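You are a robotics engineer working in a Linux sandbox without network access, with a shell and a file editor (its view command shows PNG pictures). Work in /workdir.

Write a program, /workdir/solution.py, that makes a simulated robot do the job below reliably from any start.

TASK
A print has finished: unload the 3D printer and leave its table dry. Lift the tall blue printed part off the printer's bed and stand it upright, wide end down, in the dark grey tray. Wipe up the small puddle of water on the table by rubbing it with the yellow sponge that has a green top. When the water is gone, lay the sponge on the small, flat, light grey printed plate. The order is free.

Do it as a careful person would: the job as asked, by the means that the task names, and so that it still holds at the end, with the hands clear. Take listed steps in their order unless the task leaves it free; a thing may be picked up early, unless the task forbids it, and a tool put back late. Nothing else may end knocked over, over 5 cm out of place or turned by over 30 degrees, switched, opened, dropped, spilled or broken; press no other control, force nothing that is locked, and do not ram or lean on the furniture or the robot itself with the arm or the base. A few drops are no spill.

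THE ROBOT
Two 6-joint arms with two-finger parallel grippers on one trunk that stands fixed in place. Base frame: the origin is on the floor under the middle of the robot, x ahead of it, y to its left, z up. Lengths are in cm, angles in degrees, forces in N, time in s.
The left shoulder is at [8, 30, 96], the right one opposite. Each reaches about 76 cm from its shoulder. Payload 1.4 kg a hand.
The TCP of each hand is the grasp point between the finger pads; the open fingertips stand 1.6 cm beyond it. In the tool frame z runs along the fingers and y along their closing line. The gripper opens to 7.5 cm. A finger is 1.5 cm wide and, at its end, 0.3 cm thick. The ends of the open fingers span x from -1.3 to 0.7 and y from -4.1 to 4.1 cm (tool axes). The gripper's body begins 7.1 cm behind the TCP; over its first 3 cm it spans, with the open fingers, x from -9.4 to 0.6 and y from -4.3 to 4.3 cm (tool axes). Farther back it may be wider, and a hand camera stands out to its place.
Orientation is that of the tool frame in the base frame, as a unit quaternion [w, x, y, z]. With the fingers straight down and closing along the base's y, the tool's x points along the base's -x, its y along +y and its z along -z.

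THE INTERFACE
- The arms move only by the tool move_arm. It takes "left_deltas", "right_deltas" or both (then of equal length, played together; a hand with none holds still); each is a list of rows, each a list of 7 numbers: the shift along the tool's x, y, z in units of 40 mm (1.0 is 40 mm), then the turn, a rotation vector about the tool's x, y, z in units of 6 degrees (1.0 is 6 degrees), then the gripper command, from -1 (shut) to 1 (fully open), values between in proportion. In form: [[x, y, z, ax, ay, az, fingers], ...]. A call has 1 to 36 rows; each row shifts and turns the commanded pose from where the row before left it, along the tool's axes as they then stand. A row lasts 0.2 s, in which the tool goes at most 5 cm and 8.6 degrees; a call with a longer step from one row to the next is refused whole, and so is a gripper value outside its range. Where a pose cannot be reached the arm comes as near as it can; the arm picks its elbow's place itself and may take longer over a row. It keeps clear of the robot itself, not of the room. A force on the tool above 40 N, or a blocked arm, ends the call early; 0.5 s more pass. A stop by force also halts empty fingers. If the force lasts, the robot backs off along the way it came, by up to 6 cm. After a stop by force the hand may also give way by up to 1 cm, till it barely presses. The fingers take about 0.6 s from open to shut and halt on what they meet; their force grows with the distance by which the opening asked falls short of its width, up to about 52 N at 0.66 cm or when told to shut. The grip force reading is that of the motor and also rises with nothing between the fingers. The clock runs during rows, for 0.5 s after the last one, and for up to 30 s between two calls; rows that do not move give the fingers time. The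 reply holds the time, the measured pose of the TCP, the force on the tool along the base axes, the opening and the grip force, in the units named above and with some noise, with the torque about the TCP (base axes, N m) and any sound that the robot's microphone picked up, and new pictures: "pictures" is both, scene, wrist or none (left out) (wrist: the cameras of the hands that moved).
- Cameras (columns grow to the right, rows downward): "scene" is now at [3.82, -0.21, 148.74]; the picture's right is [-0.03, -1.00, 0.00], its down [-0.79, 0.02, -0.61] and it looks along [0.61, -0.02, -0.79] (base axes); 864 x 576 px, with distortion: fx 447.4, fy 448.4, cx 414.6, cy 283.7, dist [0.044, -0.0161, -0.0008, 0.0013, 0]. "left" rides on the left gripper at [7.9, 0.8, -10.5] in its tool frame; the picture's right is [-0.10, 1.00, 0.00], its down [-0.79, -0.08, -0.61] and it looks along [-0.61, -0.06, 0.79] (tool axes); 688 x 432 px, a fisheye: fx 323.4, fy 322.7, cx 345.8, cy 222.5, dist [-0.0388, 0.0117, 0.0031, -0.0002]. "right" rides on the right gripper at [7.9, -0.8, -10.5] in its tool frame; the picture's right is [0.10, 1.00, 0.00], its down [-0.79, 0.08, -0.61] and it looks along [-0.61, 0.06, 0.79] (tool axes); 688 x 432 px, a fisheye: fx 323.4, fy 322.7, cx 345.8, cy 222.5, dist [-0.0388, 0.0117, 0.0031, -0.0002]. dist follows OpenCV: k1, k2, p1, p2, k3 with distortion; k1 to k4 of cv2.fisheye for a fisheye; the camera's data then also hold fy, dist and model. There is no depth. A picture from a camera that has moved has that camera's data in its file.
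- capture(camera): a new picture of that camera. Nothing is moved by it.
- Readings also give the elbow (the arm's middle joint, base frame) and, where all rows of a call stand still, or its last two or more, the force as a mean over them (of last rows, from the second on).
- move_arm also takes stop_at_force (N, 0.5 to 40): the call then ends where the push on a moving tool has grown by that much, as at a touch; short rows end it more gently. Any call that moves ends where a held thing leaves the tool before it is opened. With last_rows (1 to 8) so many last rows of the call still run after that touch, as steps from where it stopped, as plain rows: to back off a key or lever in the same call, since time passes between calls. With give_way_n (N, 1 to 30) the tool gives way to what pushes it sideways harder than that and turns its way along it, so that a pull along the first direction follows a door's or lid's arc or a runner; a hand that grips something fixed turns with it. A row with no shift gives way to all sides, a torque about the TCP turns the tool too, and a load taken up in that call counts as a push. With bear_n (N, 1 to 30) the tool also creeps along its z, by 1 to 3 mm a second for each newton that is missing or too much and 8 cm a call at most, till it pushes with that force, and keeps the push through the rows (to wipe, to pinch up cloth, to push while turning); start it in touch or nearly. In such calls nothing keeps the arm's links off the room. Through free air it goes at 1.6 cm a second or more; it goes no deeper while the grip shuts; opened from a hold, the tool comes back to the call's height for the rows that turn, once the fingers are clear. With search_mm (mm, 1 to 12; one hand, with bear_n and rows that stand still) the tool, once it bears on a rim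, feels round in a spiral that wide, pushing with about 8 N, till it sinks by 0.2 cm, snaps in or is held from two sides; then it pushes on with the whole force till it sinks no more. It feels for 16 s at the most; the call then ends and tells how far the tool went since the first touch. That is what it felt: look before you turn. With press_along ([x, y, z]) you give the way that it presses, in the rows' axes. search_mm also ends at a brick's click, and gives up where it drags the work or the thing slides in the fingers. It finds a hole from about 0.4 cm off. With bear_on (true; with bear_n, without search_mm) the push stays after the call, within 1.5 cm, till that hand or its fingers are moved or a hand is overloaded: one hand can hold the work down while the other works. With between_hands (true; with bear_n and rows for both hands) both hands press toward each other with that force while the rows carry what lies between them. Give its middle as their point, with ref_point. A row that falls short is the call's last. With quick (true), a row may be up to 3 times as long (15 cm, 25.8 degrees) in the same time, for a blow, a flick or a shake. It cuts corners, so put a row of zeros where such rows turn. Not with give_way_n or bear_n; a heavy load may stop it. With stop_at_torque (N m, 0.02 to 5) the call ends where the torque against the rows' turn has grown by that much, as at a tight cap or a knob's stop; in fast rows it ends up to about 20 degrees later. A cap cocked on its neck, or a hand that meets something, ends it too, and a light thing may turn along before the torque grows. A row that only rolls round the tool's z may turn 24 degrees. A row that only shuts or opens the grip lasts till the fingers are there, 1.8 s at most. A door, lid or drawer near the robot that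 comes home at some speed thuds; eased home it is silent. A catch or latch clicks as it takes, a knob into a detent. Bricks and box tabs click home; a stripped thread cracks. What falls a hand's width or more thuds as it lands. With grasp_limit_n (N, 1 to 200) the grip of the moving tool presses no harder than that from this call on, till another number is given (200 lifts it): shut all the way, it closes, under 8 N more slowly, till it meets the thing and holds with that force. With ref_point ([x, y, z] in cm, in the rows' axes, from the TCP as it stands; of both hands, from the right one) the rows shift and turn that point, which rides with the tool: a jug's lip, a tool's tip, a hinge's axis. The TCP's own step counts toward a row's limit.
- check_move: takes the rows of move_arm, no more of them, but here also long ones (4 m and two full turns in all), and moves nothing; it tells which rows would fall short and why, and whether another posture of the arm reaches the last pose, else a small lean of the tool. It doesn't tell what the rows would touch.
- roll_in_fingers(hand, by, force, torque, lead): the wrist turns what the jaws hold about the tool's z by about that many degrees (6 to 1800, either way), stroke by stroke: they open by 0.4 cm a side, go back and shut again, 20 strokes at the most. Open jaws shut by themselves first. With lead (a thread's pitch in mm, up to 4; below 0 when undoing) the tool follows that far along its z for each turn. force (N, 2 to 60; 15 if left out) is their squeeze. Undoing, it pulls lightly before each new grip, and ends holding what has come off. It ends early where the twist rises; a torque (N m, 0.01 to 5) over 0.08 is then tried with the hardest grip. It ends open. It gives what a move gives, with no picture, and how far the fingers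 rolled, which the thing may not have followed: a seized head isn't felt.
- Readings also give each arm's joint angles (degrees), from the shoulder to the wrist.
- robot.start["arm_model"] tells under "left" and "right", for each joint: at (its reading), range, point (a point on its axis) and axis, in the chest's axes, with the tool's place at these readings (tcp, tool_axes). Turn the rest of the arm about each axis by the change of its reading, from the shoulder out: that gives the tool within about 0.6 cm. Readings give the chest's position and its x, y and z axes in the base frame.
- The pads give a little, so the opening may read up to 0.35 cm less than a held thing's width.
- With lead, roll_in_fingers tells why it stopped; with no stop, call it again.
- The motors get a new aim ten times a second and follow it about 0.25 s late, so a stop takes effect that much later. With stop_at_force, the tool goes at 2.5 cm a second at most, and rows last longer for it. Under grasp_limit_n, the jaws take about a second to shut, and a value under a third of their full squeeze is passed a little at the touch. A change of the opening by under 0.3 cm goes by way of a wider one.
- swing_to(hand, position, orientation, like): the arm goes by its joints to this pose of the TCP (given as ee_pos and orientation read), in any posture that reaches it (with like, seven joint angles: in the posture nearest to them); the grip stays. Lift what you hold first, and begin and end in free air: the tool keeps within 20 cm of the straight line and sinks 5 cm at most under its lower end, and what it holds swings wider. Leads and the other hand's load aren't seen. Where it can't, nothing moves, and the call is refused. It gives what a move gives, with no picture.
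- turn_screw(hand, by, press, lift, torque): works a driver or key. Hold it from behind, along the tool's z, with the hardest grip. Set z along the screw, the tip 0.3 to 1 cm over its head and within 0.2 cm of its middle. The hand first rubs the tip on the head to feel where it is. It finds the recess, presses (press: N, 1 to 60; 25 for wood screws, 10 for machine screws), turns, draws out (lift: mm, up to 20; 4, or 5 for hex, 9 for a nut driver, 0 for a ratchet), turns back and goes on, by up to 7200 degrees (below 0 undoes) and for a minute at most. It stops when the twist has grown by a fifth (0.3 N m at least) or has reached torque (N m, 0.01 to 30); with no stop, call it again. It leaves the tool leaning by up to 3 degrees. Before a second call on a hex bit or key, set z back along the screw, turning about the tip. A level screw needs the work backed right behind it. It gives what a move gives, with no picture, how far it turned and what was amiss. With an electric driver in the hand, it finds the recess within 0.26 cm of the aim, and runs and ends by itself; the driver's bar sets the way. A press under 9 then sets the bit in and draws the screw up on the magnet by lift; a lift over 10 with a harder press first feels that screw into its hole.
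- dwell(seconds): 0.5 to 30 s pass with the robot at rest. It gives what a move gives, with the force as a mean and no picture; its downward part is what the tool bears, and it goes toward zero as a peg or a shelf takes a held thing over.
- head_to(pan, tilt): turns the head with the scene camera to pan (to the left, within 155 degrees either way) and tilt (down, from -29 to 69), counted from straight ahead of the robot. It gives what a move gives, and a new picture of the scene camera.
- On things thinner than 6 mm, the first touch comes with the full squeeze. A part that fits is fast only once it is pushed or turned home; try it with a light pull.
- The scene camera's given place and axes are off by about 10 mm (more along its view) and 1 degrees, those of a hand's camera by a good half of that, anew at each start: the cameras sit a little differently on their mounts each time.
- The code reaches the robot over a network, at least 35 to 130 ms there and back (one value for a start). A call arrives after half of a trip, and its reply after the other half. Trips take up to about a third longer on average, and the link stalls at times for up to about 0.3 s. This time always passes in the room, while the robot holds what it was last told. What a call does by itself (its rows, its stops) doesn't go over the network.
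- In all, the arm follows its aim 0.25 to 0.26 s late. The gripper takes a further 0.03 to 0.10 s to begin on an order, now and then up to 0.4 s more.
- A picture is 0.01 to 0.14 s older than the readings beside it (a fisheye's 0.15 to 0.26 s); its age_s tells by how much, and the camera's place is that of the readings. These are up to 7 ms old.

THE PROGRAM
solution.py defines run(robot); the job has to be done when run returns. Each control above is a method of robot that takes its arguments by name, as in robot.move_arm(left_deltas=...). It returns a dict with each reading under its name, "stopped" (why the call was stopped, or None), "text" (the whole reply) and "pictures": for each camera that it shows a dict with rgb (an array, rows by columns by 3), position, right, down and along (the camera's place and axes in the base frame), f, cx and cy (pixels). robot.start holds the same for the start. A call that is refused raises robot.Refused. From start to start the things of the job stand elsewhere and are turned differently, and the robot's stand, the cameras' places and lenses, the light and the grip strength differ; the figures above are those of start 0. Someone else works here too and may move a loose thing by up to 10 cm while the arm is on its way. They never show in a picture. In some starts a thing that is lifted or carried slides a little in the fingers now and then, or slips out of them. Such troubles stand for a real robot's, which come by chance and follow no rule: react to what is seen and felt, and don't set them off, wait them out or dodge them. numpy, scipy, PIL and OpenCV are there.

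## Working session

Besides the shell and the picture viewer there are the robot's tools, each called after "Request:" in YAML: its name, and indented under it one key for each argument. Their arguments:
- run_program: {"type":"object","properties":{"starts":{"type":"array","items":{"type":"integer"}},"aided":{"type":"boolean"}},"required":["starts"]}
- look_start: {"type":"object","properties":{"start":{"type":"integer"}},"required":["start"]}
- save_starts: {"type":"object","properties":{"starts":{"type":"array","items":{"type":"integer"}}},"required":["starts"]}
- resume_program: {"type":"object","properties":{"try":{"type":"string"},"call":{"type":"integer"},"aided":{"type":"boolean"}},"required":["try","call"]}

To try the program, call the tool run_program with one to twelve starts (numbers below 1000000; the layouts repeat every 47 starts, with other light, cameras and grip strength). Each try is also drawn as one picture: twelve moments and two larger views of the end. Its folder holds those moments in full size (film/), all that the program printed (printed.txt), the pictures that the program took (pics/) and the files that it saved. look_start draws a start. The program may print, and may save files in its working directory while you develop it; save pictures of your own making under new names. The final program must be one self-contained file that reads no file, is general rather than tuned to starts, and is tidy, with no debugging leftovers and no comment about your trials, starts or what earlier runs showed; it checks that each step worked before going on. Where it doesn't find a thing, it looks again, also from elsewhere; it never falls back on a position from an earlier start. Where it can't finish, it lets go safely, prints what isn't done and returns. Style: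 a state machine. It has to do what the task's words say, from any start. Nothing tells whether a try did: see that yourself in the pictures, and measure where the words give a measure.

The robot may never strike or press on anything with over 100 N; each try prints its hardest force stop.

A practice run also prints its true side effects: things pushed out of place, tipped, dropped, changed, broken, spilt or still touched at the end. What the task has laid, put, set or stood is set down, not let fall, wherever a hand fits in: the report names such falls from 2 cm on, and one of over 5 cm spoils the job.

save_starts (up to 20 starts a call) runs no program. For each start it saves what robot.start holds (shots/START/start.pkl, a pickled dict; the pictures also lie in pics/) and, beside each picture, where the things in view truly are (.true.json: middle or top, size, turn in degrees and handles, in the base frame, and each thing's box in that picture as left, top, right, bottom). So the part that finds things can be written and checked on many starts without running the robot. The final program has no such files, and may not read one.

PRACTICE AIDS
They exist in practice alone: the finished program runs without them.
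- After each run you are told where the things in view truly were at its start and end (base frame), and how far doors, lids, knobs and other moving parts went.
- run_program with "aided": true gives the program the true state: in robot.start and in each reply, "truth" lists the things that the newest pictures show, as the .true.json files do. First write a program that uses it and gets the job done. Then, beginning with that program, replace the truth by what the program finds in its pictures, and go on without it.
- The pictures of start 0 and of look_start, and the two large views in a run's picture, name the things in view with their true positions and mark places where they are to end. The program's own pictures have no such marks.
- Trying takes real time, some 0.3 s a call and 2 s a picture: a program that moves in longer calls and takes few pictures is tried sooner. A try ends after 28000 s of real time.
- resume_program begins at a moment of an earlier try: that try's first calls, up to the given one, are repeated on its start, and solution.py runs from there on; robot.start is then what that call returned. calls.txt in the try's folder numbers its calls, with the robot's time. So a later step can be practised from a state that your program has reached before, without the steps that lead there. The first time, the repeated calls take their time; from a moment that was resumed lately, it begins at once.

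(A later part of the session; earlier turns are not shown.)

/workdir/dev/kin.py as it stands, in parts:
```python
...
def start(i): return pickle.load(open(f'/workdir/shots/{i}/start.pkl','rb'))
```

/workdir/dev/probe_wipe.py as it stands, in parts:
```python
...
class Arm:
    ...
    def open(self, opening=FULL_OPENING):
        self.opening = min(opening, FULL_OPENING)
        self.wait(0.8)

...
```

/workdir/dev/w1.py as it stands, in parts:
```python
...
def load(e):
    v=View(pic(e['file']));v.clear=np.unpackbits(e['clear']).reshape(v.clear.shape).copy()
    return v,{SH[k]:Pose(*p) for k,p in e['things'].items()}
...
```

View /workdir/dev/sp_065.jpg

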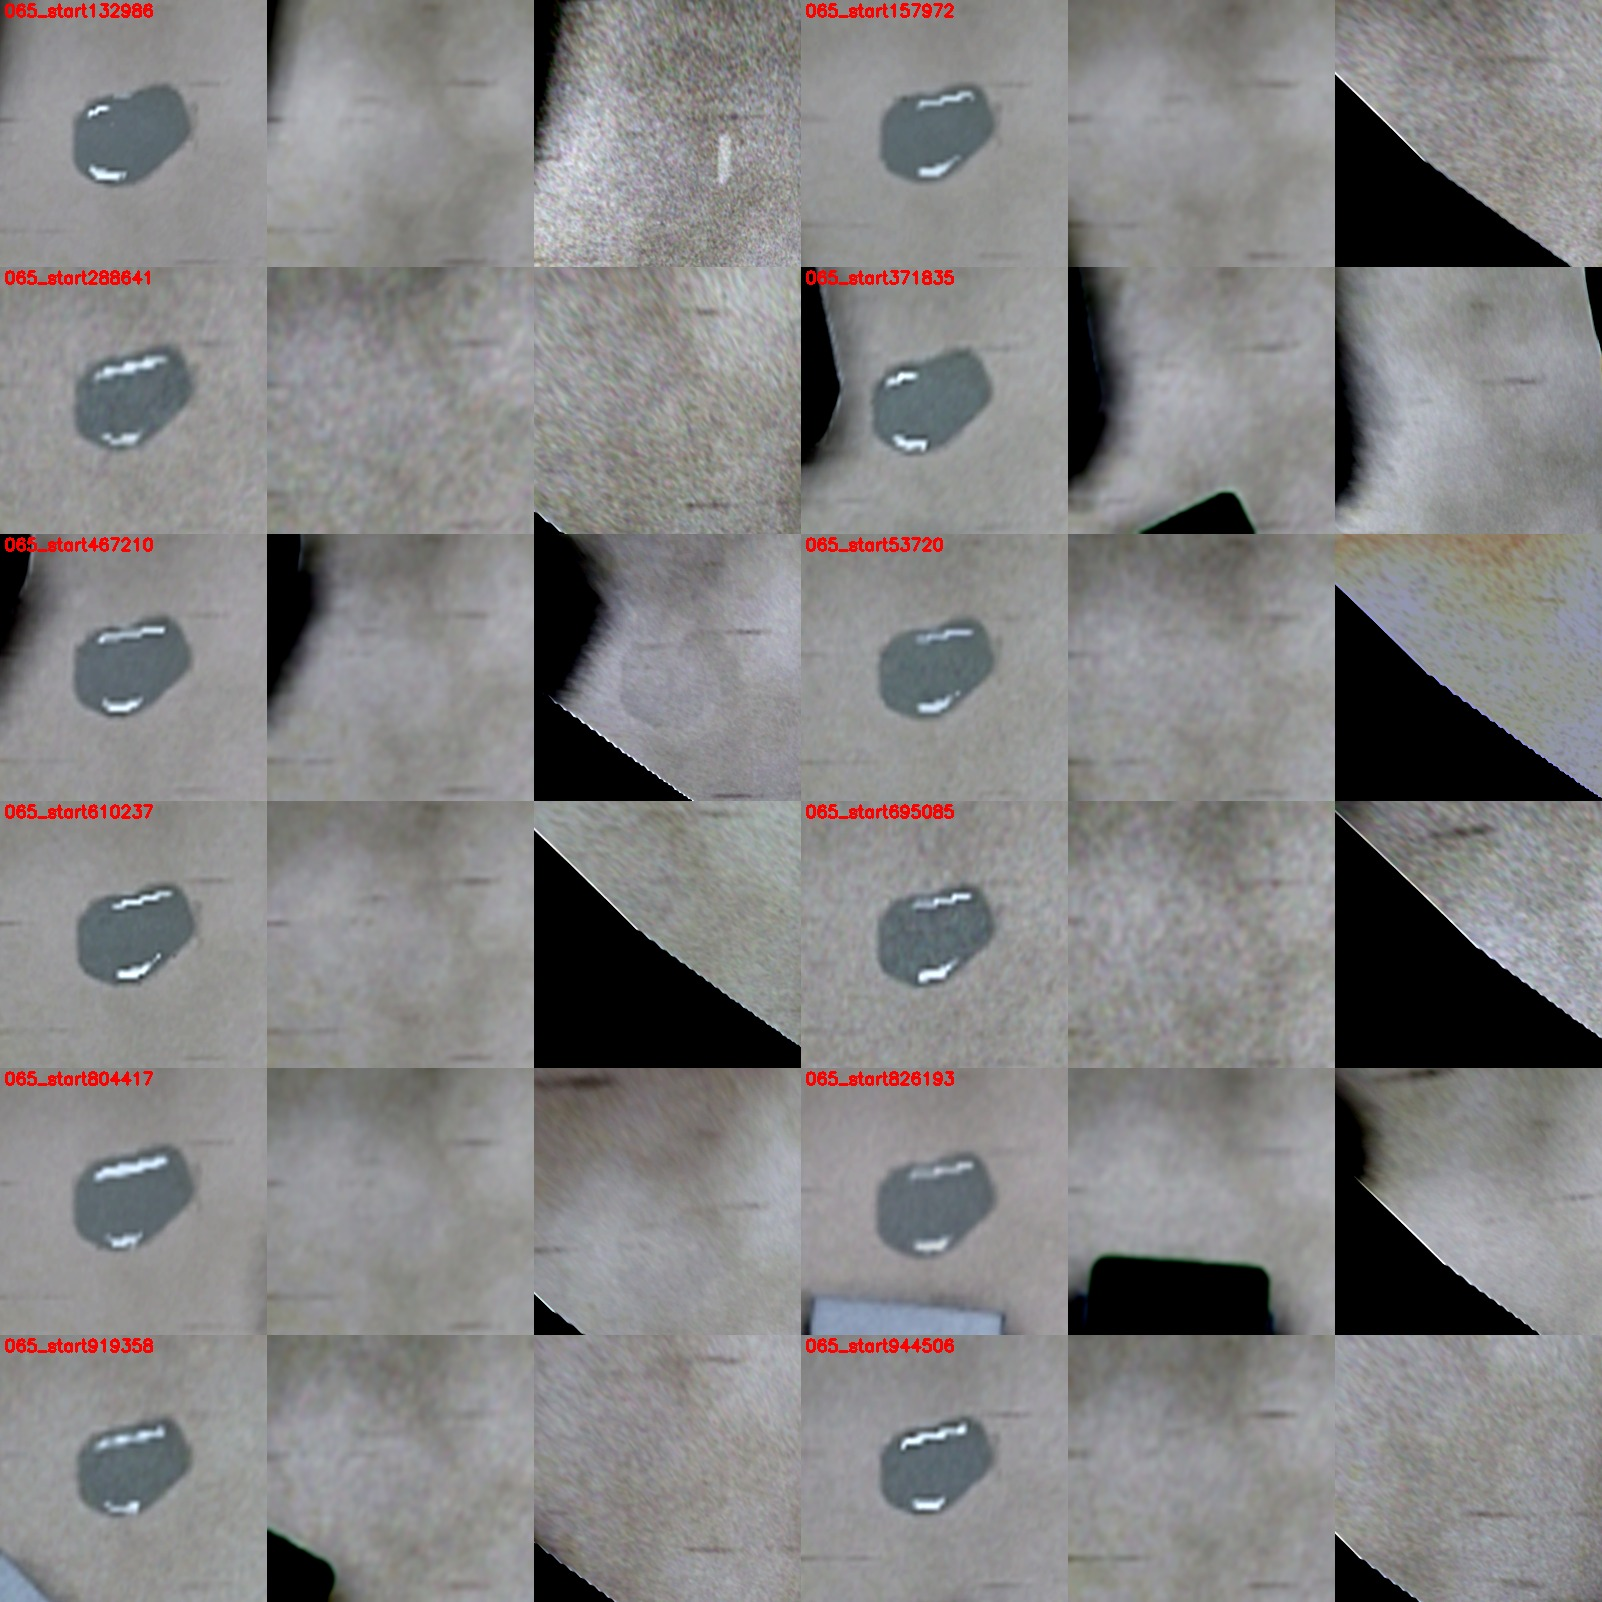

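View /workdir/dev/z.jpg

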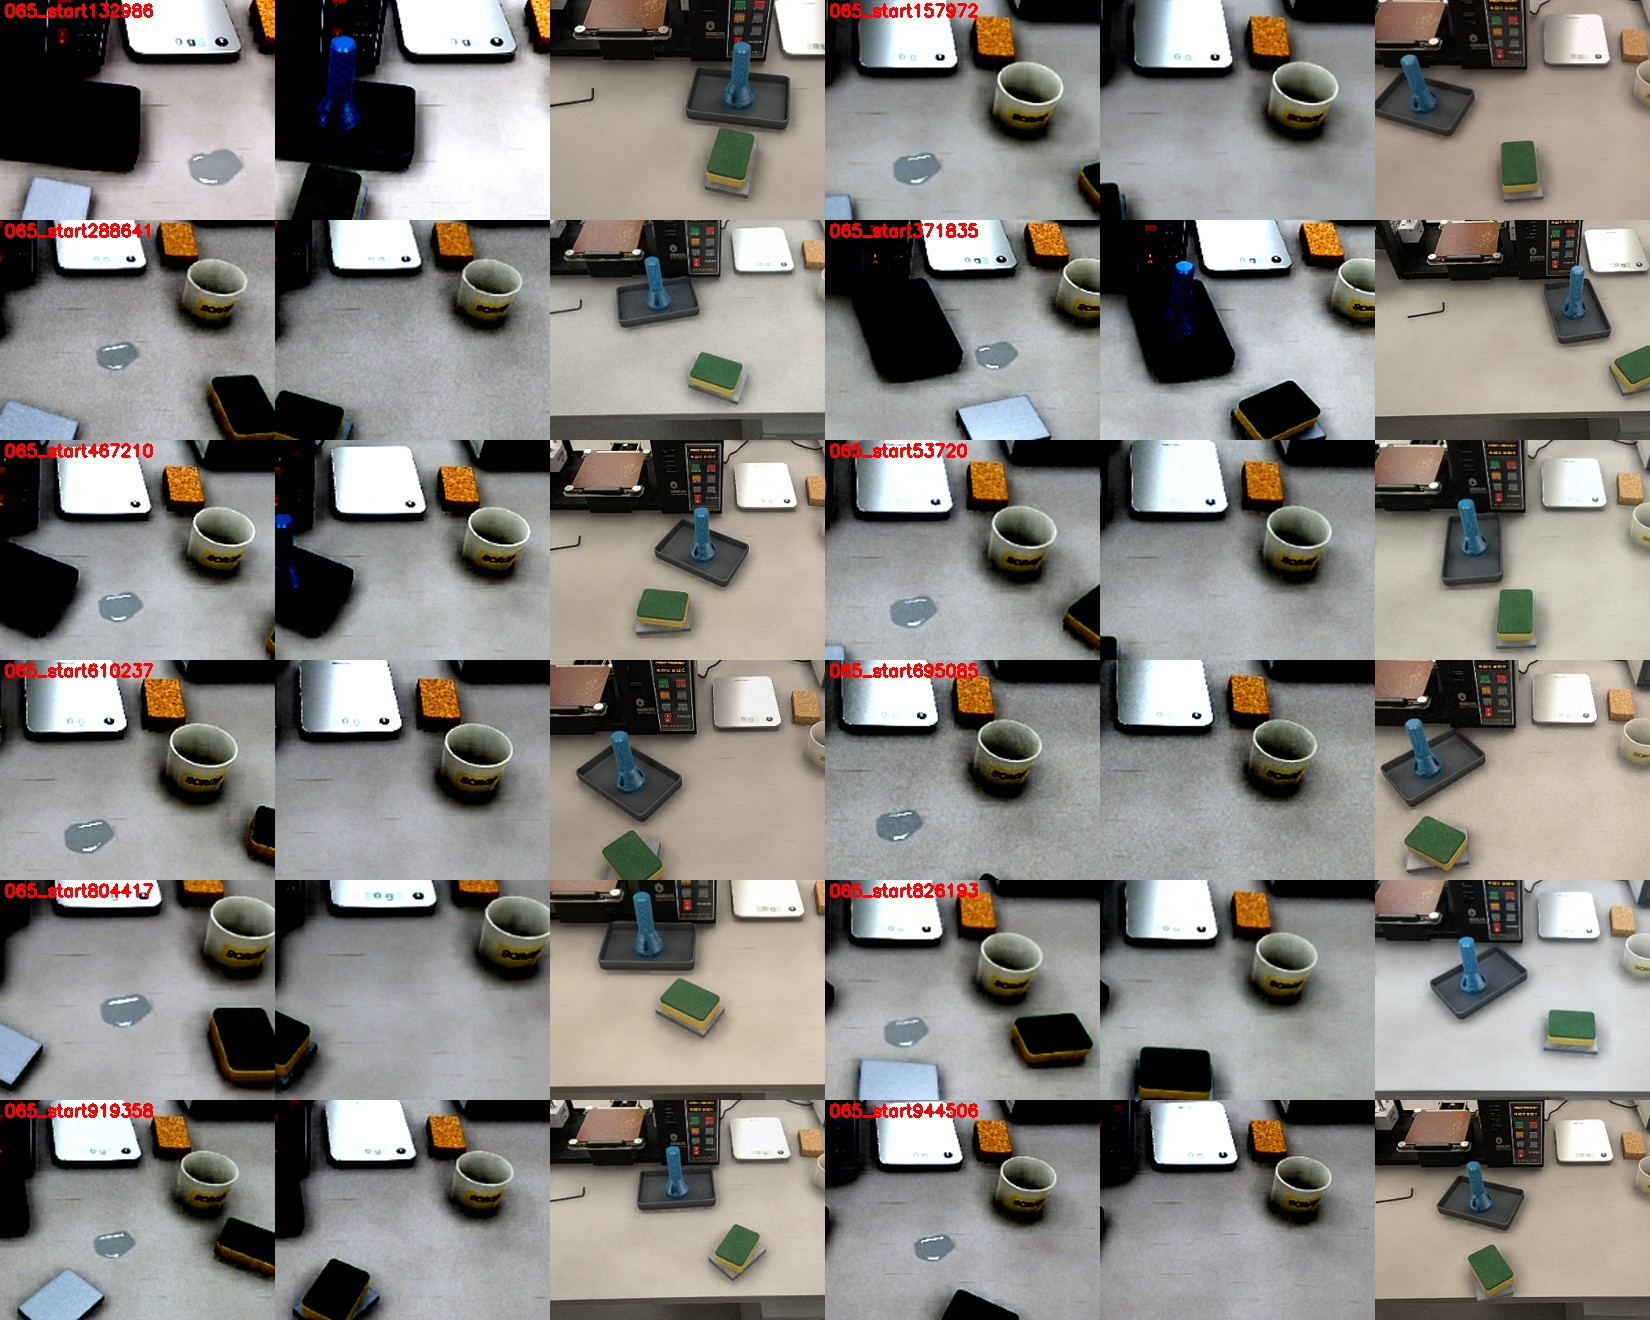

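View /workdir/runs/065_start944506/film.png

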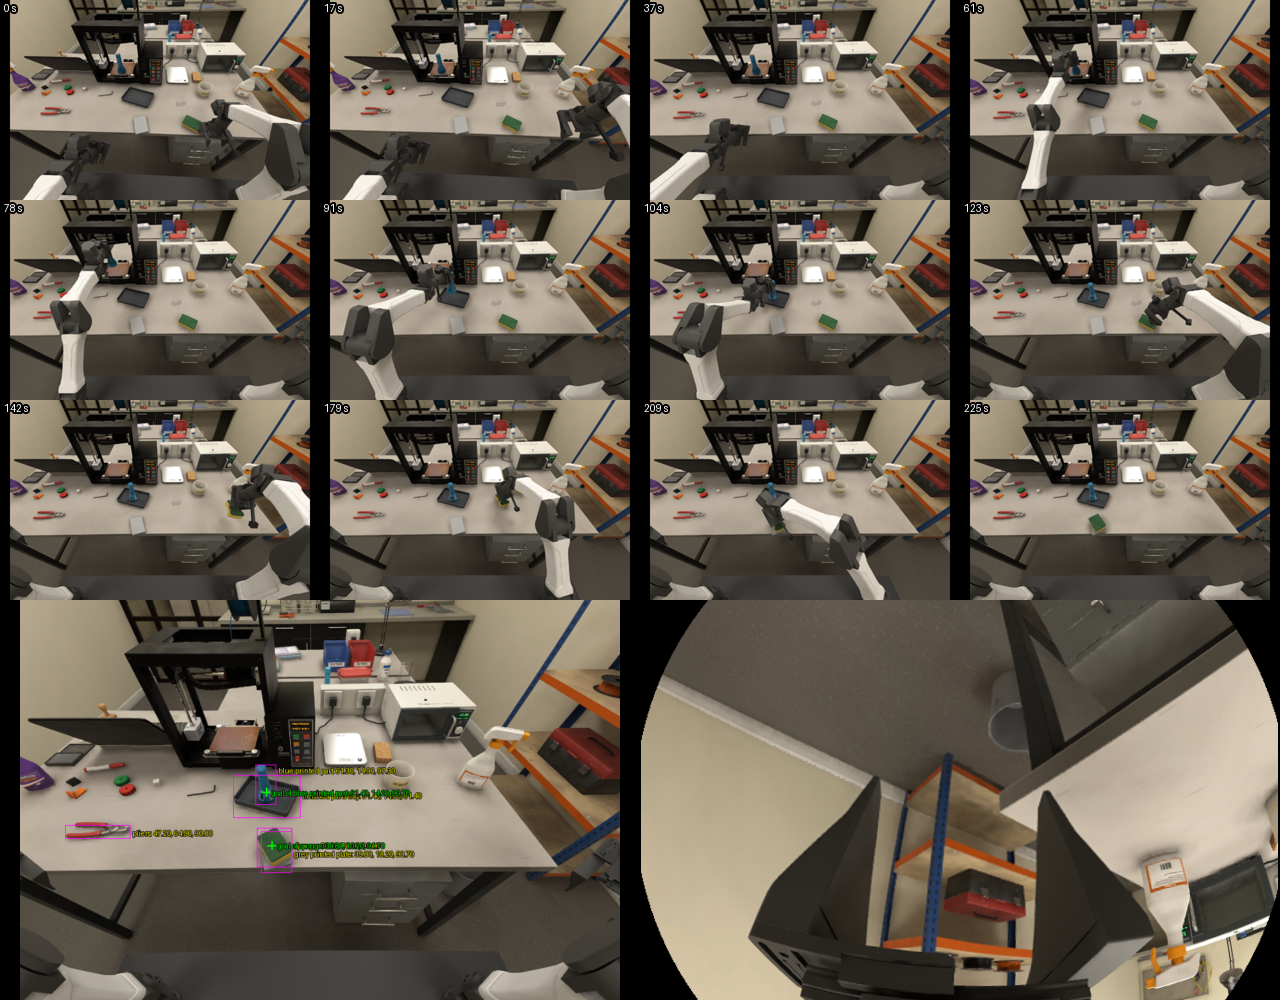

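```bash
cd /workdir && sed -n 1341,1364p dev/final_v6.py && cat > solution.py <<'E'
def run(robot):
    print(robot.start["text"])
    robot.capture(camera="left")
    robot.capture(camera="scene")
E
```

```text
    def approach_part(self):
        """Closes in on the stem by stages, measuring it anew at each."""
        arm, part = self.left, self.things[PART]
        arm.go_aside(34, 33, 0, 40)
        distances = [17.0, 8.0, 3.0]
        for _ in range(7):
            grip = plan_part_grip(arm, part)
            heading = arm.heading_to(grip.at)
            stage = grip.shifted(-distances[0] * towards(heading))
            if distances[0] > 10:
                arm.reach(Pose(stage.at, tool_axes(heading, min(lean_of(grip.axes[2]), 88))), FAST, 1.5)
            else:
                arm.reach(stage, SLOW, 0.6)
            seen = measure_part(arm.look(), part)
            if not seen:
                raise StepFailed("the hand camera does not see the blue part")
            expected, part = part, levelled(seen, arm.pose)
            if np.linalg.norm(part.at - expected.at) < 0.7 + distances[0] / 4:
                distances.pop(0)
            if not distances:
                self.target = part
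                return State.GRASP_PART
        raise StepFailed("the hand did not get in line with the blue part")
```

Request:
resume_program:
  try: "065_start944506"
  call: 29

```text
start 944506: the program ran to its end; ended at 31 s after 2 calls; force stops 1, the hardest at 40 N; side effects: sponge was laid on the spill, not wiped over it; picture: runs/066_start944506/film.png
truly, at the start (base frame, cm): blue printed part middle [81.0, 28.9, 105.8], turned -90.0 degrees; finished parts tray middle [61.4, 14.6, 91.4], turned 71.0 degrees; sponge middle [41.0, -19.1, 91.6]; grey printed plate middle [39.8, 10.2, 90.7], turned -165.0 degrees; scrap tub middle [68.0, -32.0, 93.5], turned -90.0 degrees; hex key middle [65.0, 39.0, 90.2], turned -78.0 degrees; pliers middle [47.2, 64.9, 90.8], turned -90.0 degrees
truly, at the end (base frame, cm): blue printed part middle [81.0, 28.9, 105.8], turned -90.0 degrees; finished parts tray middle [61.4, 14.6, 91.4], turned 71.0 degrees; sponge middle [41.0, -19.1, 91.6]; grey printed plate middle [39.8, 10.2, 90.7], turned -165.0 degrees; hex key middle [65.0, 39.0, 90.2], turned -78.0 degrees; pliers middle [47.2, 64.9, 90.8], turned -90.0 degrees; printed test cube middle [68.5, 56.0, 91.0], turned 21.0 degrees; bed cleaner spray trigger middle [65.5, -61.7, 108.0], turned to -0.0 degrees (shut 0.0, open 20.0)
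truly, parts that move: bed cleaner spray trigger turns from 0 (shut) to 20 (open) degrees: -0 at the start, -0 to -0 on the way, -0 at the end
time: 30.8
left_ee_pos: [32.74, 30.01, 85.85]
left_orientation: [0.389, 0.085, 0.916, 0.047]
left_wrist_force: [4.5, 0.5, -3.1]
left_wrist_torque: [-0.02, -0.12, -0.08]
left_width: 7.49
left_gripper_force: 0.1
left_joint angles: [3.7, -22.1, 0.0, 161.9, -5.9, 93.8, -8.5]
left_elbow: [-1.9, 30.51, 120.51]
right_ee_pos: [21.25, -55.84, 102.85]
right_orientation: [0.151, 0.488, 0.855, -0.084]
right_wrist_force: [0.0, -0.3, -0.2]
right_wrist_torque: [0.0, -0.03, -0.02]
right_width: 7.49
right_gripper_force: 0.1
right_joint angles: [-59.6, -1.8, 0.0, 95.2, 66.7, 89.7, -0.1]
right_elbow: [6.59, -31.0, 122.4]
left joints allow a turn about the tool's z of: [110.0, -130.0]
chest position: [0.01, -0.01, 96.01]
chest axes: [[1.0, 0.0, 0.0], [0.0, 1.0, 0.0], [0.0, 0.0, 1.0]]
head pan, tilt: [0.0, 47.1]
stops so far: 1, the hardest at 40 N
stopped in row 16 (left hand): the force on the tool passed its limit at 40 N (the readings are from after the stop); the commanded pose is now the measured one
```

```bash
cd /workdir && cp dev/final_v6.py solution.py && cmp solution.py runs/065_start944506/solution.py && echo "final restored"; ls runs/066_*/pics
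```

```text
final restored
036_left.json
036_left.png
037_scene.json
037_scene.png
```

```bash
cd /workdir && sed -n 674,766p solution.py; sed -n 874,903p solution.py; sed -n 1620,1636p solution.py; for f in runs/065_start944506/pics/0[0-4]*_left.json runs/066_start944506/pics/036_left.json; do echo $f $(python3 -c "import json;j=json.load(open('$f'));print(j['position'],j['along'])"); done; ls runs/065_start944506/film; python3 -c "
from PIL import Image
a=Image.open('runs/066_start944506/pics/037_scene.png');b=Image.open('runs/066_start944506/pics/036_left.png');c=Image.open('runs/065_start944506/pics/000_scene.png');d=Image.open('runs/065_start944506/pics/027_scene.png')
m=Image.new('RGB',(1728,1152));m.paste(c,(0,0));m.paste(d,(864,0));m.paste(a,(0,576));m.paste(b,(864,576));m.save('dev/z2.jpg',quality=90)"
```

```text
class Arm:
    """Moves are made from the measured pose, because the soft joints rest a little off their aim."""

    def __init__(self, robot, side):
        self.robot, self.side = robot, side
        self.outward = 1 if side == "left" else -1
        self.root = np.array([6.0, 30.0 * self.outward, 96.0])
        self.length = UPPER_ARM + FOREARM
        self.opening = FULL_OPENING
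        self.camera_correction = NO_STEP
        self.height_error = 0.0     # how much too high the readings are, as found at the last grip
        self.lean_error = 0.0       # and how much too level
        self.read(robot.start)

    def read(self, reply):
        w, x, y, z = reply[f"{self.side}_orientation"]
        self.pose = Pose(np.array(reply[f"{self.side}_ee_pos"], float), Rotation.from_quat([x, y, z, w]).as_matrix())
        self.width = reply[f"{self.side}_width"]
        self.elbow = np.array(reply[f"{self.side}_elbow"], float)

    @property
    def heading(self):
        return bearing(self.pose.axes[:, 1]) - 90

    @property
    def holding(self):
        return self.opening == 0 and self.width > 1.2

    def heading_to(self, point):
        return bearing(point - self.root)

    def links(self, pose):
        """The way out along the arm's plane, the shoulder, the forearm's end and the wrist."""
        wrist = pose.place(WRIST)
        out = towards(self.heading_to(wrist))
        link = unit(out * (pose.axes[:, 2] @ out) + UP * pose.axes[2, 2])
        return out, self.root + 2 * out, wrist - WRIST_LINK * link, wrist

    def spare_reach(self, pose):
        _, shoulder, end, _ = self.links(pose)
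        return self.length - np.linalg.norm(end - shoulder)

    def within_reach(self, pose):
        _, shoulder, end, _ = self.links(pose)
        return pose.shifted(min(self.spare_reach(pose) - LEAST_SPARE, 0.0) * unit(end - shoulder))

    def raised(self, rise):
        """The tool's pose after a turn at the shoulder alone, which asks for no more reach."""
        out, shoulder, _, _ = self.links(self.pose)
        pitch = turn(np.cross(out, UP) * np.degrees(rise / flat_distance(self.pose.at, shoulder)))
        return Pose(shoulder + pitch @ (self.pose.at - shoulder), pitch @ self.pose.axes)

    def leeway(self, pose):
        """How far a pose lies inside the arm's limits, with five degrees of a joint counted as 1 cm."""
        out, shoulder, end, wrist = self.links(pose)
        span = np.linalg.norm(end - shoulder)
        rise, link_rise = (bearing([v @ out, v[2]]) for v in (end - shoulder, wrist - end))
        droop = arccos((FOREARM ** 2 + span ** 2 - UPPER_ARM ** 2) / (2 * FOREARM * span))
        bend = wrap(rise - droop - link_rise)
        roll = arccos(pose.axes[:, 0] @ np.cross(np.cross(UP, out), unit(wrist - end)))
        return min(self.length - span, span - 14, (bend + 74) / 5, (101 - bend) / 5, (110 - roll) / 5)

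    def hand_balls(self, pose):
        """Balls that cover the hand from the wrist to the roots of the fingers."""
        _, _, end, wrist = self.links(pose)
        palm = pose.place([[-4.4, y, -10.0] for y in (-4.5, 0.0, 4.5)])
        middles = [*palm, (palm[1] + wrist) / 2, wrist, (wrist + end) / 2, end]
        return [(middle, 5.0) for middle in middles] + [(middle, 3.0) for middle in pose.place(HAND_CAMERA)]

    def balls(self):
        _, shoulder, end, _ = self.links(self.pose)
        middles = [*np.linspace(end, self.elbow, 9), *np.linspace(self.elbow, shoulder, 9)]
        return self.hand_balls(self.pose) + [(middle, 5.0) for middle in middles]

    def freedom(self, pose, part):
        """The leeway at a pose, or the hand's distance from the tall part where that is less."""
        if not part:
            return self.leeway(pose)
        stem = part.place(np.linspace(0, PART.size[2], 8)[:, None] * UP)
        gaps = [np.linalg.norm(stem - middle, axis=1).min() - radius for middle, radius in self.hand_balls(pose)]
        return min(self.leeway(pose), min(gaps) - STEM_RADIUS)

    def stand_off(self, pose, way):
        """The pose shifted by the whole way, or by as much of it as is in reach."""
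        poses = [pose.shifted(share * way) for share in (1.0, 0.85, 0.7, 0.55)]
        return next((p for p in poses if self.leeway(p) > LEAST_SPARE), poses[-1])

    def fingers(self):
        """The two fingers as convex pieces in tool axes."""
        return [np.array([[x, side * (self.width / 2 + y), z]
                          for back, thickness, z in ((-1.3, 0.35, 1.6), (-9.4, 2.7, -7.0))
                          for x in (back, 0.7) for y in (0, thickness)]) for side in (-1, 1)]

    def calibrate(self):
        """Finds the hand camera's true place from the fingertips, seen against the light table."""
        lightness = -np.inf
        for count, (x, y) in enumerate(((30, 30), (29, 40), (33, 22), (36, 36), (30, 48))):
            self.go_aside(x, y, 0, 12)
            view = self.look()
            lightness = np.maximum(lightness, view.lightness)
            correction = camera_correction(view, self.pose, lightness) if count else None
            if correction:
                self.camera_correction = correction
                return


class Head:
    """The head camera. Its given pose is corrected by things that a hand has measured as well."""

    def __init__(self, robot, arms):
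        self.robot, self.arms = robot, arms
        self.sightings = {}
        self.correction = NO_STEP

    def look(self, angles=HEAD_ANGLES[0]):
        reply = self.robot.head_to(pan=angles[0], tilt=angles[1])
        return View(reply["pictures"]["scene"], self.correction)

    def hide_arms(self, view):
        for arm in self.arms:
            view.hide_balls(arm.balls())
            view.hide(view.silhouette(arm.fingers(), arm.pose), 6)

    def recover(self):
        """Takes up the work again with what is still in a hand; clears an empty hand away."""
        for arm in self.arms:
            arm.wait(1.2)   # fingers that have lost their load take this long to shut
        carrying = State.LIFT_PART if self.origin else State.TURN_PART if self.fallen else State.SET_PART
        for arm, last_step, first_step in ((self.left, carrying, carrying),
                                           (self.right, State.LAY_SPONGE, State.CHECK_WATER)):
            if arm.holding and self.may_try(last_step):
                return first_step
            if arm.holding and self.visits[State.PUT_DOWN] < ATTEMPTS:
                return State.PUT_DOWN
        for arm in self.arms:
            if arm.pose.at[0] > 26:
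                arm.open()
                self.leave(arm)
        return State.SURVEY

runs/065_start944506/pics/000_left.json [11.69, 34.08, 90.8] [0.9428, -0.2099, -0.2587]
runs/065_start944506/pics/003_left.json [11.7, 34.07, 90.82] [0.9431, -0.2105, -0.2573]
runs/065_start944506/pics/006_left.json [11.7, 34.07, 90.82] [0.9431, -0.2105, -0.2572]
runs/065_start944506/pics/010_left.json [11.69, 34.08, 90.83] [0.9432, -0.2106, -0.257]
runs/065_start944506/pics/013_left.json [11.69, 34.08, 90.83] [0.9432, -0.2105, -0.2568]
runs/065_start944506/pics/017_left.json [11.7, 34.13, 90.85] [0.9439, -0.2082, -0.2566]
runs/065_start944506/pics/045_left.json [49.39, 29.21, 102.06] [0.8165, -0.0974, 0.5691]
runs/065_start944506/pics/049_left.json [64.96, 30.09, 102.18] [0.6264, -0.0664, 0.7767]
runs/066_start944506/pics/036_left.json [19.95, 32.11, 87.69] [0.9792, -0.1612, -0.1232]
00_0s.png
01_17s.png
02_37s.png
03_61s.png
04_78s.png
05_91s.png
06_104s.png
07_123s.png
08_142s.png
09_179s.png
10_209s.png
11_225s.png
```

View /workdir/dev/z2.jpg

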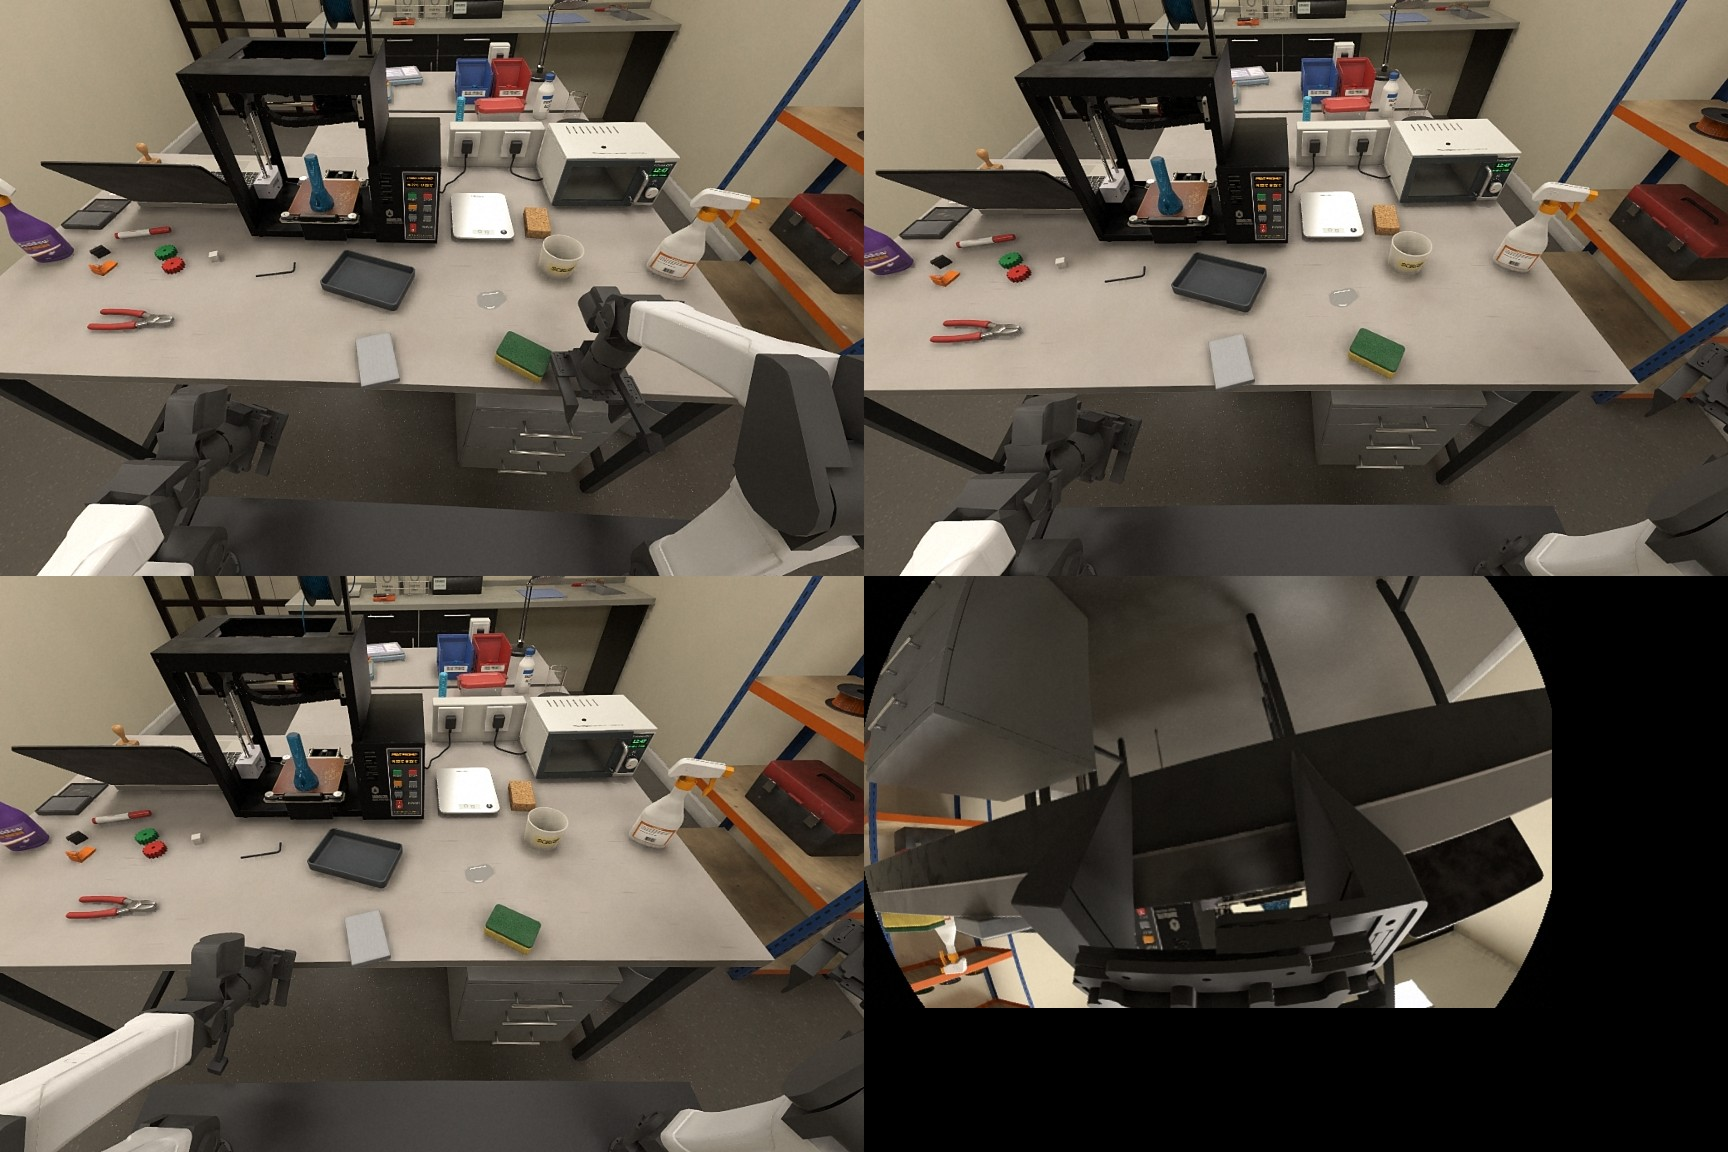

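Request:
save_starts:
  starts: [944506]

```text
shots/944506: start.pkl, pics/000_scene.true.json, pics/000_right.true.json, pics/000_left.true.json
```

```bash
cd /workdir && python3 - <<'E'
import pickle,glob,json,numpy as np,os
st=pickle.load(open('shots/944506/start.pkl','rb'));print(st['text']);print(json.dumps(st['arm_model']['left']))
print('--- start camera poses in all runs and shots')
seen={}
for d in sorted(glob.glob('runs/*')+glob.glob('shots/*')):
    n=int(os.path.basename(d).split('start')[-1])
    try: p=[json.load(open(f'{d}/pics/000_{s}.json')) for s in ('left','right')]
    except Exception: continue
    seen[n]=(d,[np.round(q['position']).astype(int).tolist() for q in p])
print(len(seen))
by={}
for n,(d,p) in seen.items(): by.setdefault(n%47,[]).append((n,d[:8],p))
for k in sorted(by):
    print(k,len(by[k]),sorted({str(p) for _,_,p in by[k]})[:4])
print([(n,d,p) for n,(d,p) in seen.items() if min(p[0][2],p[1][2])<105])
E
```

```text
time: 0.0
left_ee_pos: [24.01, 31.32, 87.31]
left_orientation: [0.33, 0.126, 0.934, 0.052]
left_wrist_force: [-1.8, -1.1, 0.3]
left_wrist_torque: [0.0, -0.01, 0.02]
left_width: 7.49
left_gripper_force: 0.2
left_joint angles: [0.5, -51.9, 0.0, 164.0, 28.9, 91.2, -15.2]
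left_elbow: [-12.79, 30.19, 112.31]
right_ee_pos: [30.79, -29.99, 88.54]
right_orientation: [0.005, -0.004, 1.0, -0.001]
right_wrist_force: [-0.4, 0.8, -0.3]
right_wrist_torque: [0.0, -0.02, -0.02]
right_width: 7.49
right_gripper_force: 0.1
right_joint angles: [0.2, 7.8, 0.0, 118.2, 53.4, 90.1, -0.3]
right_elbow: [11.61, -29.99, 122.21]
chest position: [0.01, -0.01, 96.01]
chest axes: [[1.0, 0.0, 0.0], [0.0, 1.0, 0.0], [0.0, 0.0, 1.0]]
head pan, tilt: [2.6, 47.1]
{"at": [0.5, -51.86, 0.0, 163.98, 28.86, 91.16, -15.17], "range": [[-148.0, 173.0], [-88.0, 118.0], [0.0, 0.0], [2.0, 175.0], [-88.0, 88.0], [2.0, 178.0], [-118.0, 118.0]], "point": [[6.0, 30.0, -4.09], [8.0, 29.98, 0.0], [8.0, 29.98, 0.0], [-12.76, 30.16, 16.3], [12.19, 29.94, 12.64], [19.92, 29.88, 9.38], [19.07, 29.96, 4.15]], "axis": [[0.0, 0.0, -1.0], [0.0087, 1.0, 0.0], [0.0, 0.0, 0.0], [0.0087, 1.0, 0.0], [0.0087, 1.0, 0.0], [0.7769, -0.0067, 0.6296], [-0.6297, -0.0148, 0.7767]], "slides": [false, false, false, false, false, false, false], "tcp": [24.02, 31.33, -8.68], "tool_axes": [[-0.7509, 0.2682, -0.6036], [0.1994, 0.9633, 0.18], [0.6297, 0.0148, -0.7767]]}
--- start camera poses in all runs and shots
283
0 7 ['[[23, 31, 114], [16, -47, 114]]']
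1 6 ['[[23, 31, 99], [23, -31, 99]]']
2 6 ['[[23, 31, 114], [16, -47, 114]]']
3 6 ['[[23, 31, 99], [23, -31, 99]]']
4 4 ['[[22, 31, 114], [16, -47, 114]]', '[[23, 31, 114], [16, -47, 114]]']
5 7 ['[[23, 31, 114], [16, -47, 114]]']
6 6 ['[[23, 31, 99], [23, -31, 99]]']
7 5 ['[[23, 31, 114], [16, -47, 114]]']
8 5 ['[[22, 31, 114], [16, -47, 114]]', '[[23, 31, 114], [16, -47, 114]]']
9 7 ['[[23, 31, 99], [23, -31, 99]]']
10 7 ['[[23, 31, 99], [23, -31, 99]]']
12 7 ['[[23, 31, 99], [23, -31, 99]]']
13 6 ['[[23, 31, 114], [16, -47, 114]]']
14 6 ['[[23, 31, 99], [23, -31, 99]]']
15 6 ['[[23, 31, 114], [16, -47, 114]]']
16 6 ['[[23, 31, 99], [23, -31, 99]]']
17 6 ['[[23, 31, 99], [23, -31, 99]]']
18 7 ['[[23, 31, 99], [23, -31, 99]]']
19 6 ['[[23, 31, 99], [23, -31, 99]]']
20 5 ['[[22, 31, 99], [22, -31, 99]]', '[[22, 31, 99], [23, -31, 99]]', '[[23, 31, 100], [23, -31, 99]]', '[[23, 31, 99], [22, -31, 99]]']
21 5 ['[[23, 31, 114], [16, -47, 114]]']
22 4 ['[[22, 31, 114], [16, -47, 114]]', '[[23, 31, 114], [16, -47, 114]]']
23 7 ['[[23, 31, 114], [16, -47, 114]]']
24 5 ['[[23, 31, 99], [23, -31, 99]]']
25 5 ['[[23, 31, 114], [16, -47, 114]]']
26 5 ['[[23, 31, 99], [23, -31, 99]]']
27 7 ['[[23, 31, 114], [16, -47, 114]]']
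28 5 ['[[23, 31, 114], [16, -47, 114]]']
29 9 ['[[22, 31, 114], [16, -47, 114]]', '[[23, 31, 114], [16, -47, 114]]']
30 7 ['[[23, 31, 114], [16, -47, 114]]']
31 6 ['[[23, 31, 114], [16, -47, 114]]']
32 6 ['[[23, 31, 113], [16, -47, 114]]', '[[23, 31, 114], [16, -47, 114]]']
33 5 ['[[23, 31, 113], [16, -47, 114]]', '[[23, 31, 114], [16, -47, 113]]', '[[23, 31, 114], [16, -47, 114]]', '[[23, 31, 114], [16, -48, 114]]']
34 7 ['[[23, 31, 114], [16, -47, 114]]']
35 6 ['[[23, 31, 114], [16, -47, 114]]']
36 7 ['[[23, 31, 113], [16, -47, 114]]', '[[23, 31, 114], [16, -47, 114]]']
37 5 ['[[23, 31, 99], [23, -31, 99]]']
38 6 ['[[23, 31, 99], [23, -31, 99]]']
39 5 ['[[23, 31, 99], [23, -31, 99]]']
40 6 ['[[23, 31, 114], [16, -47, 114]]']
41 8 ['[[12, 34, 91], [23, -31, 99]]']
42 6 ['[[22, 31, 100], [23, -31, 99]]', '[[23, 31, 100], [23, -31, 99]]', '[[23, 31, 99], [23, -31, 99]]']
43 7 ['[[23, 31, 99], [23, -31, 99]]']
44 7 ['[[22, 31, 114], [16, -47, 114]]', '[[23, 31, 114], [16, -47, 114]]']
45 8 ['[[23, 31, 114], [16, -47, 114]]']
46 8 ['[[22, 31, 114], [16, -47, 114]]', '[[23, 31, 114], [16, -47, 114]]']
[(1, 'shots/1', [[23, 31, 99], [23, -31, 99]]), (18, 'shots/18', [[23, 31, 99], [23, -31, 99]]), (3, 'shots/3', [[23, 31, 99], [23, -31, 99]]), (6, 'shots/6', [[23, 31, 99], [23, -31, 99]]), (9, 'shots/9', [[23, 31, 99], [23, -31, 99]]), (10, 'shots/10', [[23, 31, 99], [23, -31, 99]]), (12, 'shots/12', [[23, 31, 99], [23, -31, 99]]), (14, 'shots/14', [[23, 31, 99], [23, -31, 99]]), (16, 'shots/16', [[23, 31, 99], [23, -31, 99]]), (17, 'shots/17', [[23, 31, 99], [23, -31, 99]]), (19, 'shots/19', [[23, 31, 99], [23, -31, 99]]), (20, 'shots/20', [[23, 31, 99], [22, -31, 99]]), (24, 'shots/24', [[23, 31, 99], [23, -31, 99]]), (26, 'shots/26', [[23, 31, 99], [23, -31, 99]]), (37, 'shots/37',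 [[23, 31, 99], [23, -31, 99]]), (38, 'shots/38', [[23, 31, 99], [23, -31, 99]]), (39, 'shots/39', [[23, 31, 99], [23, -31, 99]]), (41, 'shots/41', [[12, 34, 91], [23, -31, 99]]), (42, 'shots/42', [[23, 31, 100], [23, -31, 99]]), (43, 'shots/43', [[23, 31, 99], [23, -31, 99]]), (48, 'runs/020_start48', [[23, 31, 99], [23, -31, 99]]), (50, 'runs/019_start50', [[23, 31, 99], [23, -31, 99]]), (53, 'runs/020_start53', [[23, 31, 99], [23, -31, 99]]), (56, 'runs/021_start56', [[23, 31, 99], [23, -31, 99]]), (57, 'runs/021_start57', [[23, 31, 99], [23, -31, 99]]), (59, 'runs/021_start59', [[23, 31, 99], [23, -31, 99]]), (22809, 'runs/023_start22809', [[23, 31, 99], [23, -31, 99]]), (236614, 'runs/023_start236614', [[23, 31, 99], [23, -31, 99]]), (256075, 'runs/023_start256075', [[23, 31, 99], [23, -31, 99]]), (355011, 'runs/023_start355011', [[23, 31, 100], [23, -31, 99]]), (774174, 'runs/032_start774174', [[23, 31, 99], [23, -31, 99]]), (832709, 'runs/023_start832709', [[23, 31, 99], [23, -31, 99]]), (3061, 'shots/3061', [[23, 31, 99], [23, -31, 99]]), (3065, 'shots/3065', [[23, 31, 99], [23, -31, 99]]), (3072, 'shots/3072', [[23, 31, 99], [23, -31, 99]]), (281213, 'runs/038_start281213', [[23, 31, 99], [23, -31, 99]]), (337830, 'runs/038_start337830', [[12, 34, 91], [23, -31, 99]]), (371162, 'runs/041_start371162', [[23, 31, 99], [23, -31, 99]]), (382409, 'runs/038_start382409', [[23, 31, 99], [23, -31, 99]]), (399979, 'runs/041_start399979', [[23, 31, 99], [23, -31, 99]]), (703206, 'runs/052_start703206', [[23, 31, 99], [23, -31, 99]]), (228092, 'runs/042_start228092', [[23, 31, 99], [23, -31, 99]]), (256616, 'runs/042_start256616', [[23, 31, 99], [23, -31, 99]]), (639271, 'runs/042_start639271', [[23, 31, 99], [23, -31, 99]]), (819013, 'runs/042_start819013', [[23, 31, 99],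 [23, -31, 99]]), (857275, 'runs/042_start857275', [[22, 31, 100], [23, -31, 99]]), (165458, 'runs/051_start165458', [[23, 31, 99], [23, -31, 99]]), (583652, 'runs/051_start583652', [[23, 31, 99], [23, -31, 99]]), (767160, 'runs/051_start767160', [[23, 31, 99], [23, -31, 99]]), (204798, 'runs/052_start204798', [[23, 31, 99], [23, -31, 99]]), (307725, 'runs/052_start307725', [[23, 31, 99], [23, -31, 99]]), (339780, 'runs/052_start339780', [[23, 31, 99], [23, -31, 99]]), (524467, 'runs/052_start524467', [[12, 34, 91], [23, -31, 99]]), (779082, 'runs/052_start779082', [[23, 31, 99], [23, -31, 99]]), (108759, 'runs/053_start108759', [[23, 31, 99], [23, -31, 99]]), (256826, 'runs/053_start256826', [[23, 31, 99], [23, -31, 99]]), (261767, 'runs/059_start261767', [[23, 31, 99], [23, -31, 99]]), (645140, 'runs/053_start645140', [[23, 31, 99], [23, -31, 99]]), (788669, 'runs/053_start788669', [[23, 31, 99], [23, -31, 99]]), (82729, 'runs/053_start82729', [[23, 31, 99], [23, -31, 99]]), (429341, 'runs/060_start429341', [[23, 31, 99], [23, -31, 99]]), (678318, 'runs/064_start678318', [[23, 31, 99], [23, -31, 99]]), (750042, 'runs/060_start750042', [[23, 31, 99], [23, -31, 99]]), (75394, 'runs/060_start75394', [[23, 31, 99], [23, -31, 99]]), (772229, 'runs/060_start772229', [[23, 31, 99], [23, -31, 99]]), (521477, 'runs/061_start521477', [[23, 31, 99], [23, -31, 99]]), (539993, 'runs/061_start539993', [[23, 31, 99], [23, -31, 99]]), (541983, 'runs/061_start541983', [[23, 31, 99], [23, -31, 99]]), (575001, 'runs/061_start575001', [[23, 31, 99], [23, -31, 99]]), (595178, 'runs/061_start595178', [[23, 31, 99], [23, -31, 99]]), (606085, 'runs/061_start606085', [[23, 31, 99], [22, -31, 99]]), (288641, 'runs/065_start288641', [[23, 31, 99], [23, -31, 99]]), (371835, 'runs/065_start371835',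 [[23, 31, 99], [23, -31, 99]]), (804417, 'runs/065_start804417', [[23, 31, 99], [23, -31, 99]]), (919358, 'runs/065_start919358', [[23, 31, 99], [23, -31, 99]]), (944506, 'shots/944506', [[12, 34, 91], [23, -31, 99]]), (2011, 'shots/2011', [[23, 31, 99], [23, -31, 99]]), (2012, 'shots/2012', [[23, 31, 99], [23, -31, 99]]), (2013, 'shots/2013', [[23, 31, 99], [23, -31, 99]]), (2015, 'shots/2015', [[12, 34, 91], [23, -31, 99]]), (2016, 'shots/2016', [[23, 31, 99], [23, -31, 99]]), (2017, 'shots/2017', [[23, 31, 99], [23, -31, 99]]), (3002, 'shots/3002', [[12, 34, 91], [23, -31, 99]]), (3003, 'shots/3003', [[23, 31, 99], [23, -31, 99]]), (3004, 'shots/3004', [[23, 31, 99], [23, -31, 99]]), (3009, 'shots/3009', [[23, 31, 99], [23, -31, 99]]), (3011, 'shots/3011', [[23, 31, 99], [23, -31, 99]]), (3014, 'shots/3014', [[23, 31, 99], [23, -31, 99]]), (3017, 'shots/3017', [[23, 31, 99], [23, -31, 99]]), (3018, 'shots/3018', [[23, 31, 99], [23, -31, 99]]), (3020, 'shots/3020', [[23, 31, 99], [23, -31, 99]]), (3022, 'shots/3022', [[23, 31, 99], [23, -31, 99]]), (3024, 'shots/3024', [[23, 31, 99], [23, -31, 99]]), (3025, 'shots/3025', [[23, 31, 99], [23, -31, 99]]), (3026, 'shots/3026', [[23, 31, 99], [23, -31, 99]]), (3027, 'shots/3027', [[23, 31, 99], [23, -31, 99]]), (3028, 'shots/3028', [[22, 31, 99], [22, -31, 99]]), (3032, 'shots/3032', [[23, 31, 99], [23, -31, 99]]), (3034, 'shots/3034', [[23, 31, 99], [23, -31, 99]]), (3045, 'shots/3045', [[23, 31, 99], [23, -31, 99]]), (3046, 'shots/3046', [[23, 31, 99], [23, -31, 99]]), (3047, 'shots/3047', [[23, 31, 99], [23, -31, 99]]), (3049, 'shots/3049', [[12, 34, 91], [23, -31, 99]]), (3050, 'shots/3050', [[22, 31, 100], [23, -31, 99]]), (3051, 'shots/3051', [[23, 31, 99], [23, -31, 99]]), (3056, 'shots/3056', [[23, 31, 99], [23, -31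, 99]]), (3058, 'shots/3058', [[23, 31, 99], [23, -31, 99]]), (3064, 'shots/3064', [[23, 31, 99], [23, -31, 99]]), (3067, 'shots/3067', [[23, 31, 99], [23, -31, 99]]), (3069, 'shots/3069', [[23, 31, 99], [23, -31, 99]]), (3071, 'shots/3071', [[23, 31, 99], [23, -31, 99]]), (3073, 'shots/3073', [[23, 31, 99], [23, -31, 99]]), (3074, 'shots/3074', [[23, 31, 99], [23, -31, 99]]), (3075, 'shots/3075', [[22, 31, 99], [23, -31, 99]]), (3079, 'shots/3079', [[23, 31, 99], [23, -31, 99]]), (3081, 'shots/3081', [[23, 31, 99], [23, -31, 99]]), (3092, 'shots/3092', [[23, 31, 99], [23, -31, 99]]), (3093, 'shots/3093', [[23, 31, 99], [23, -31, 99]]), (3094, 'shots/3094', [[23, 31, 99], [23, -31, 99]]), (3096, 'shots/3096', [[12, 34, 91], [23, -31, 99]]), (3097, 'shots/3097', [[23, 31, 99], [23, -31, 99]]), (3098, 'shots/3098', [[23, 31, 99], [23, -31, 99]])]
```

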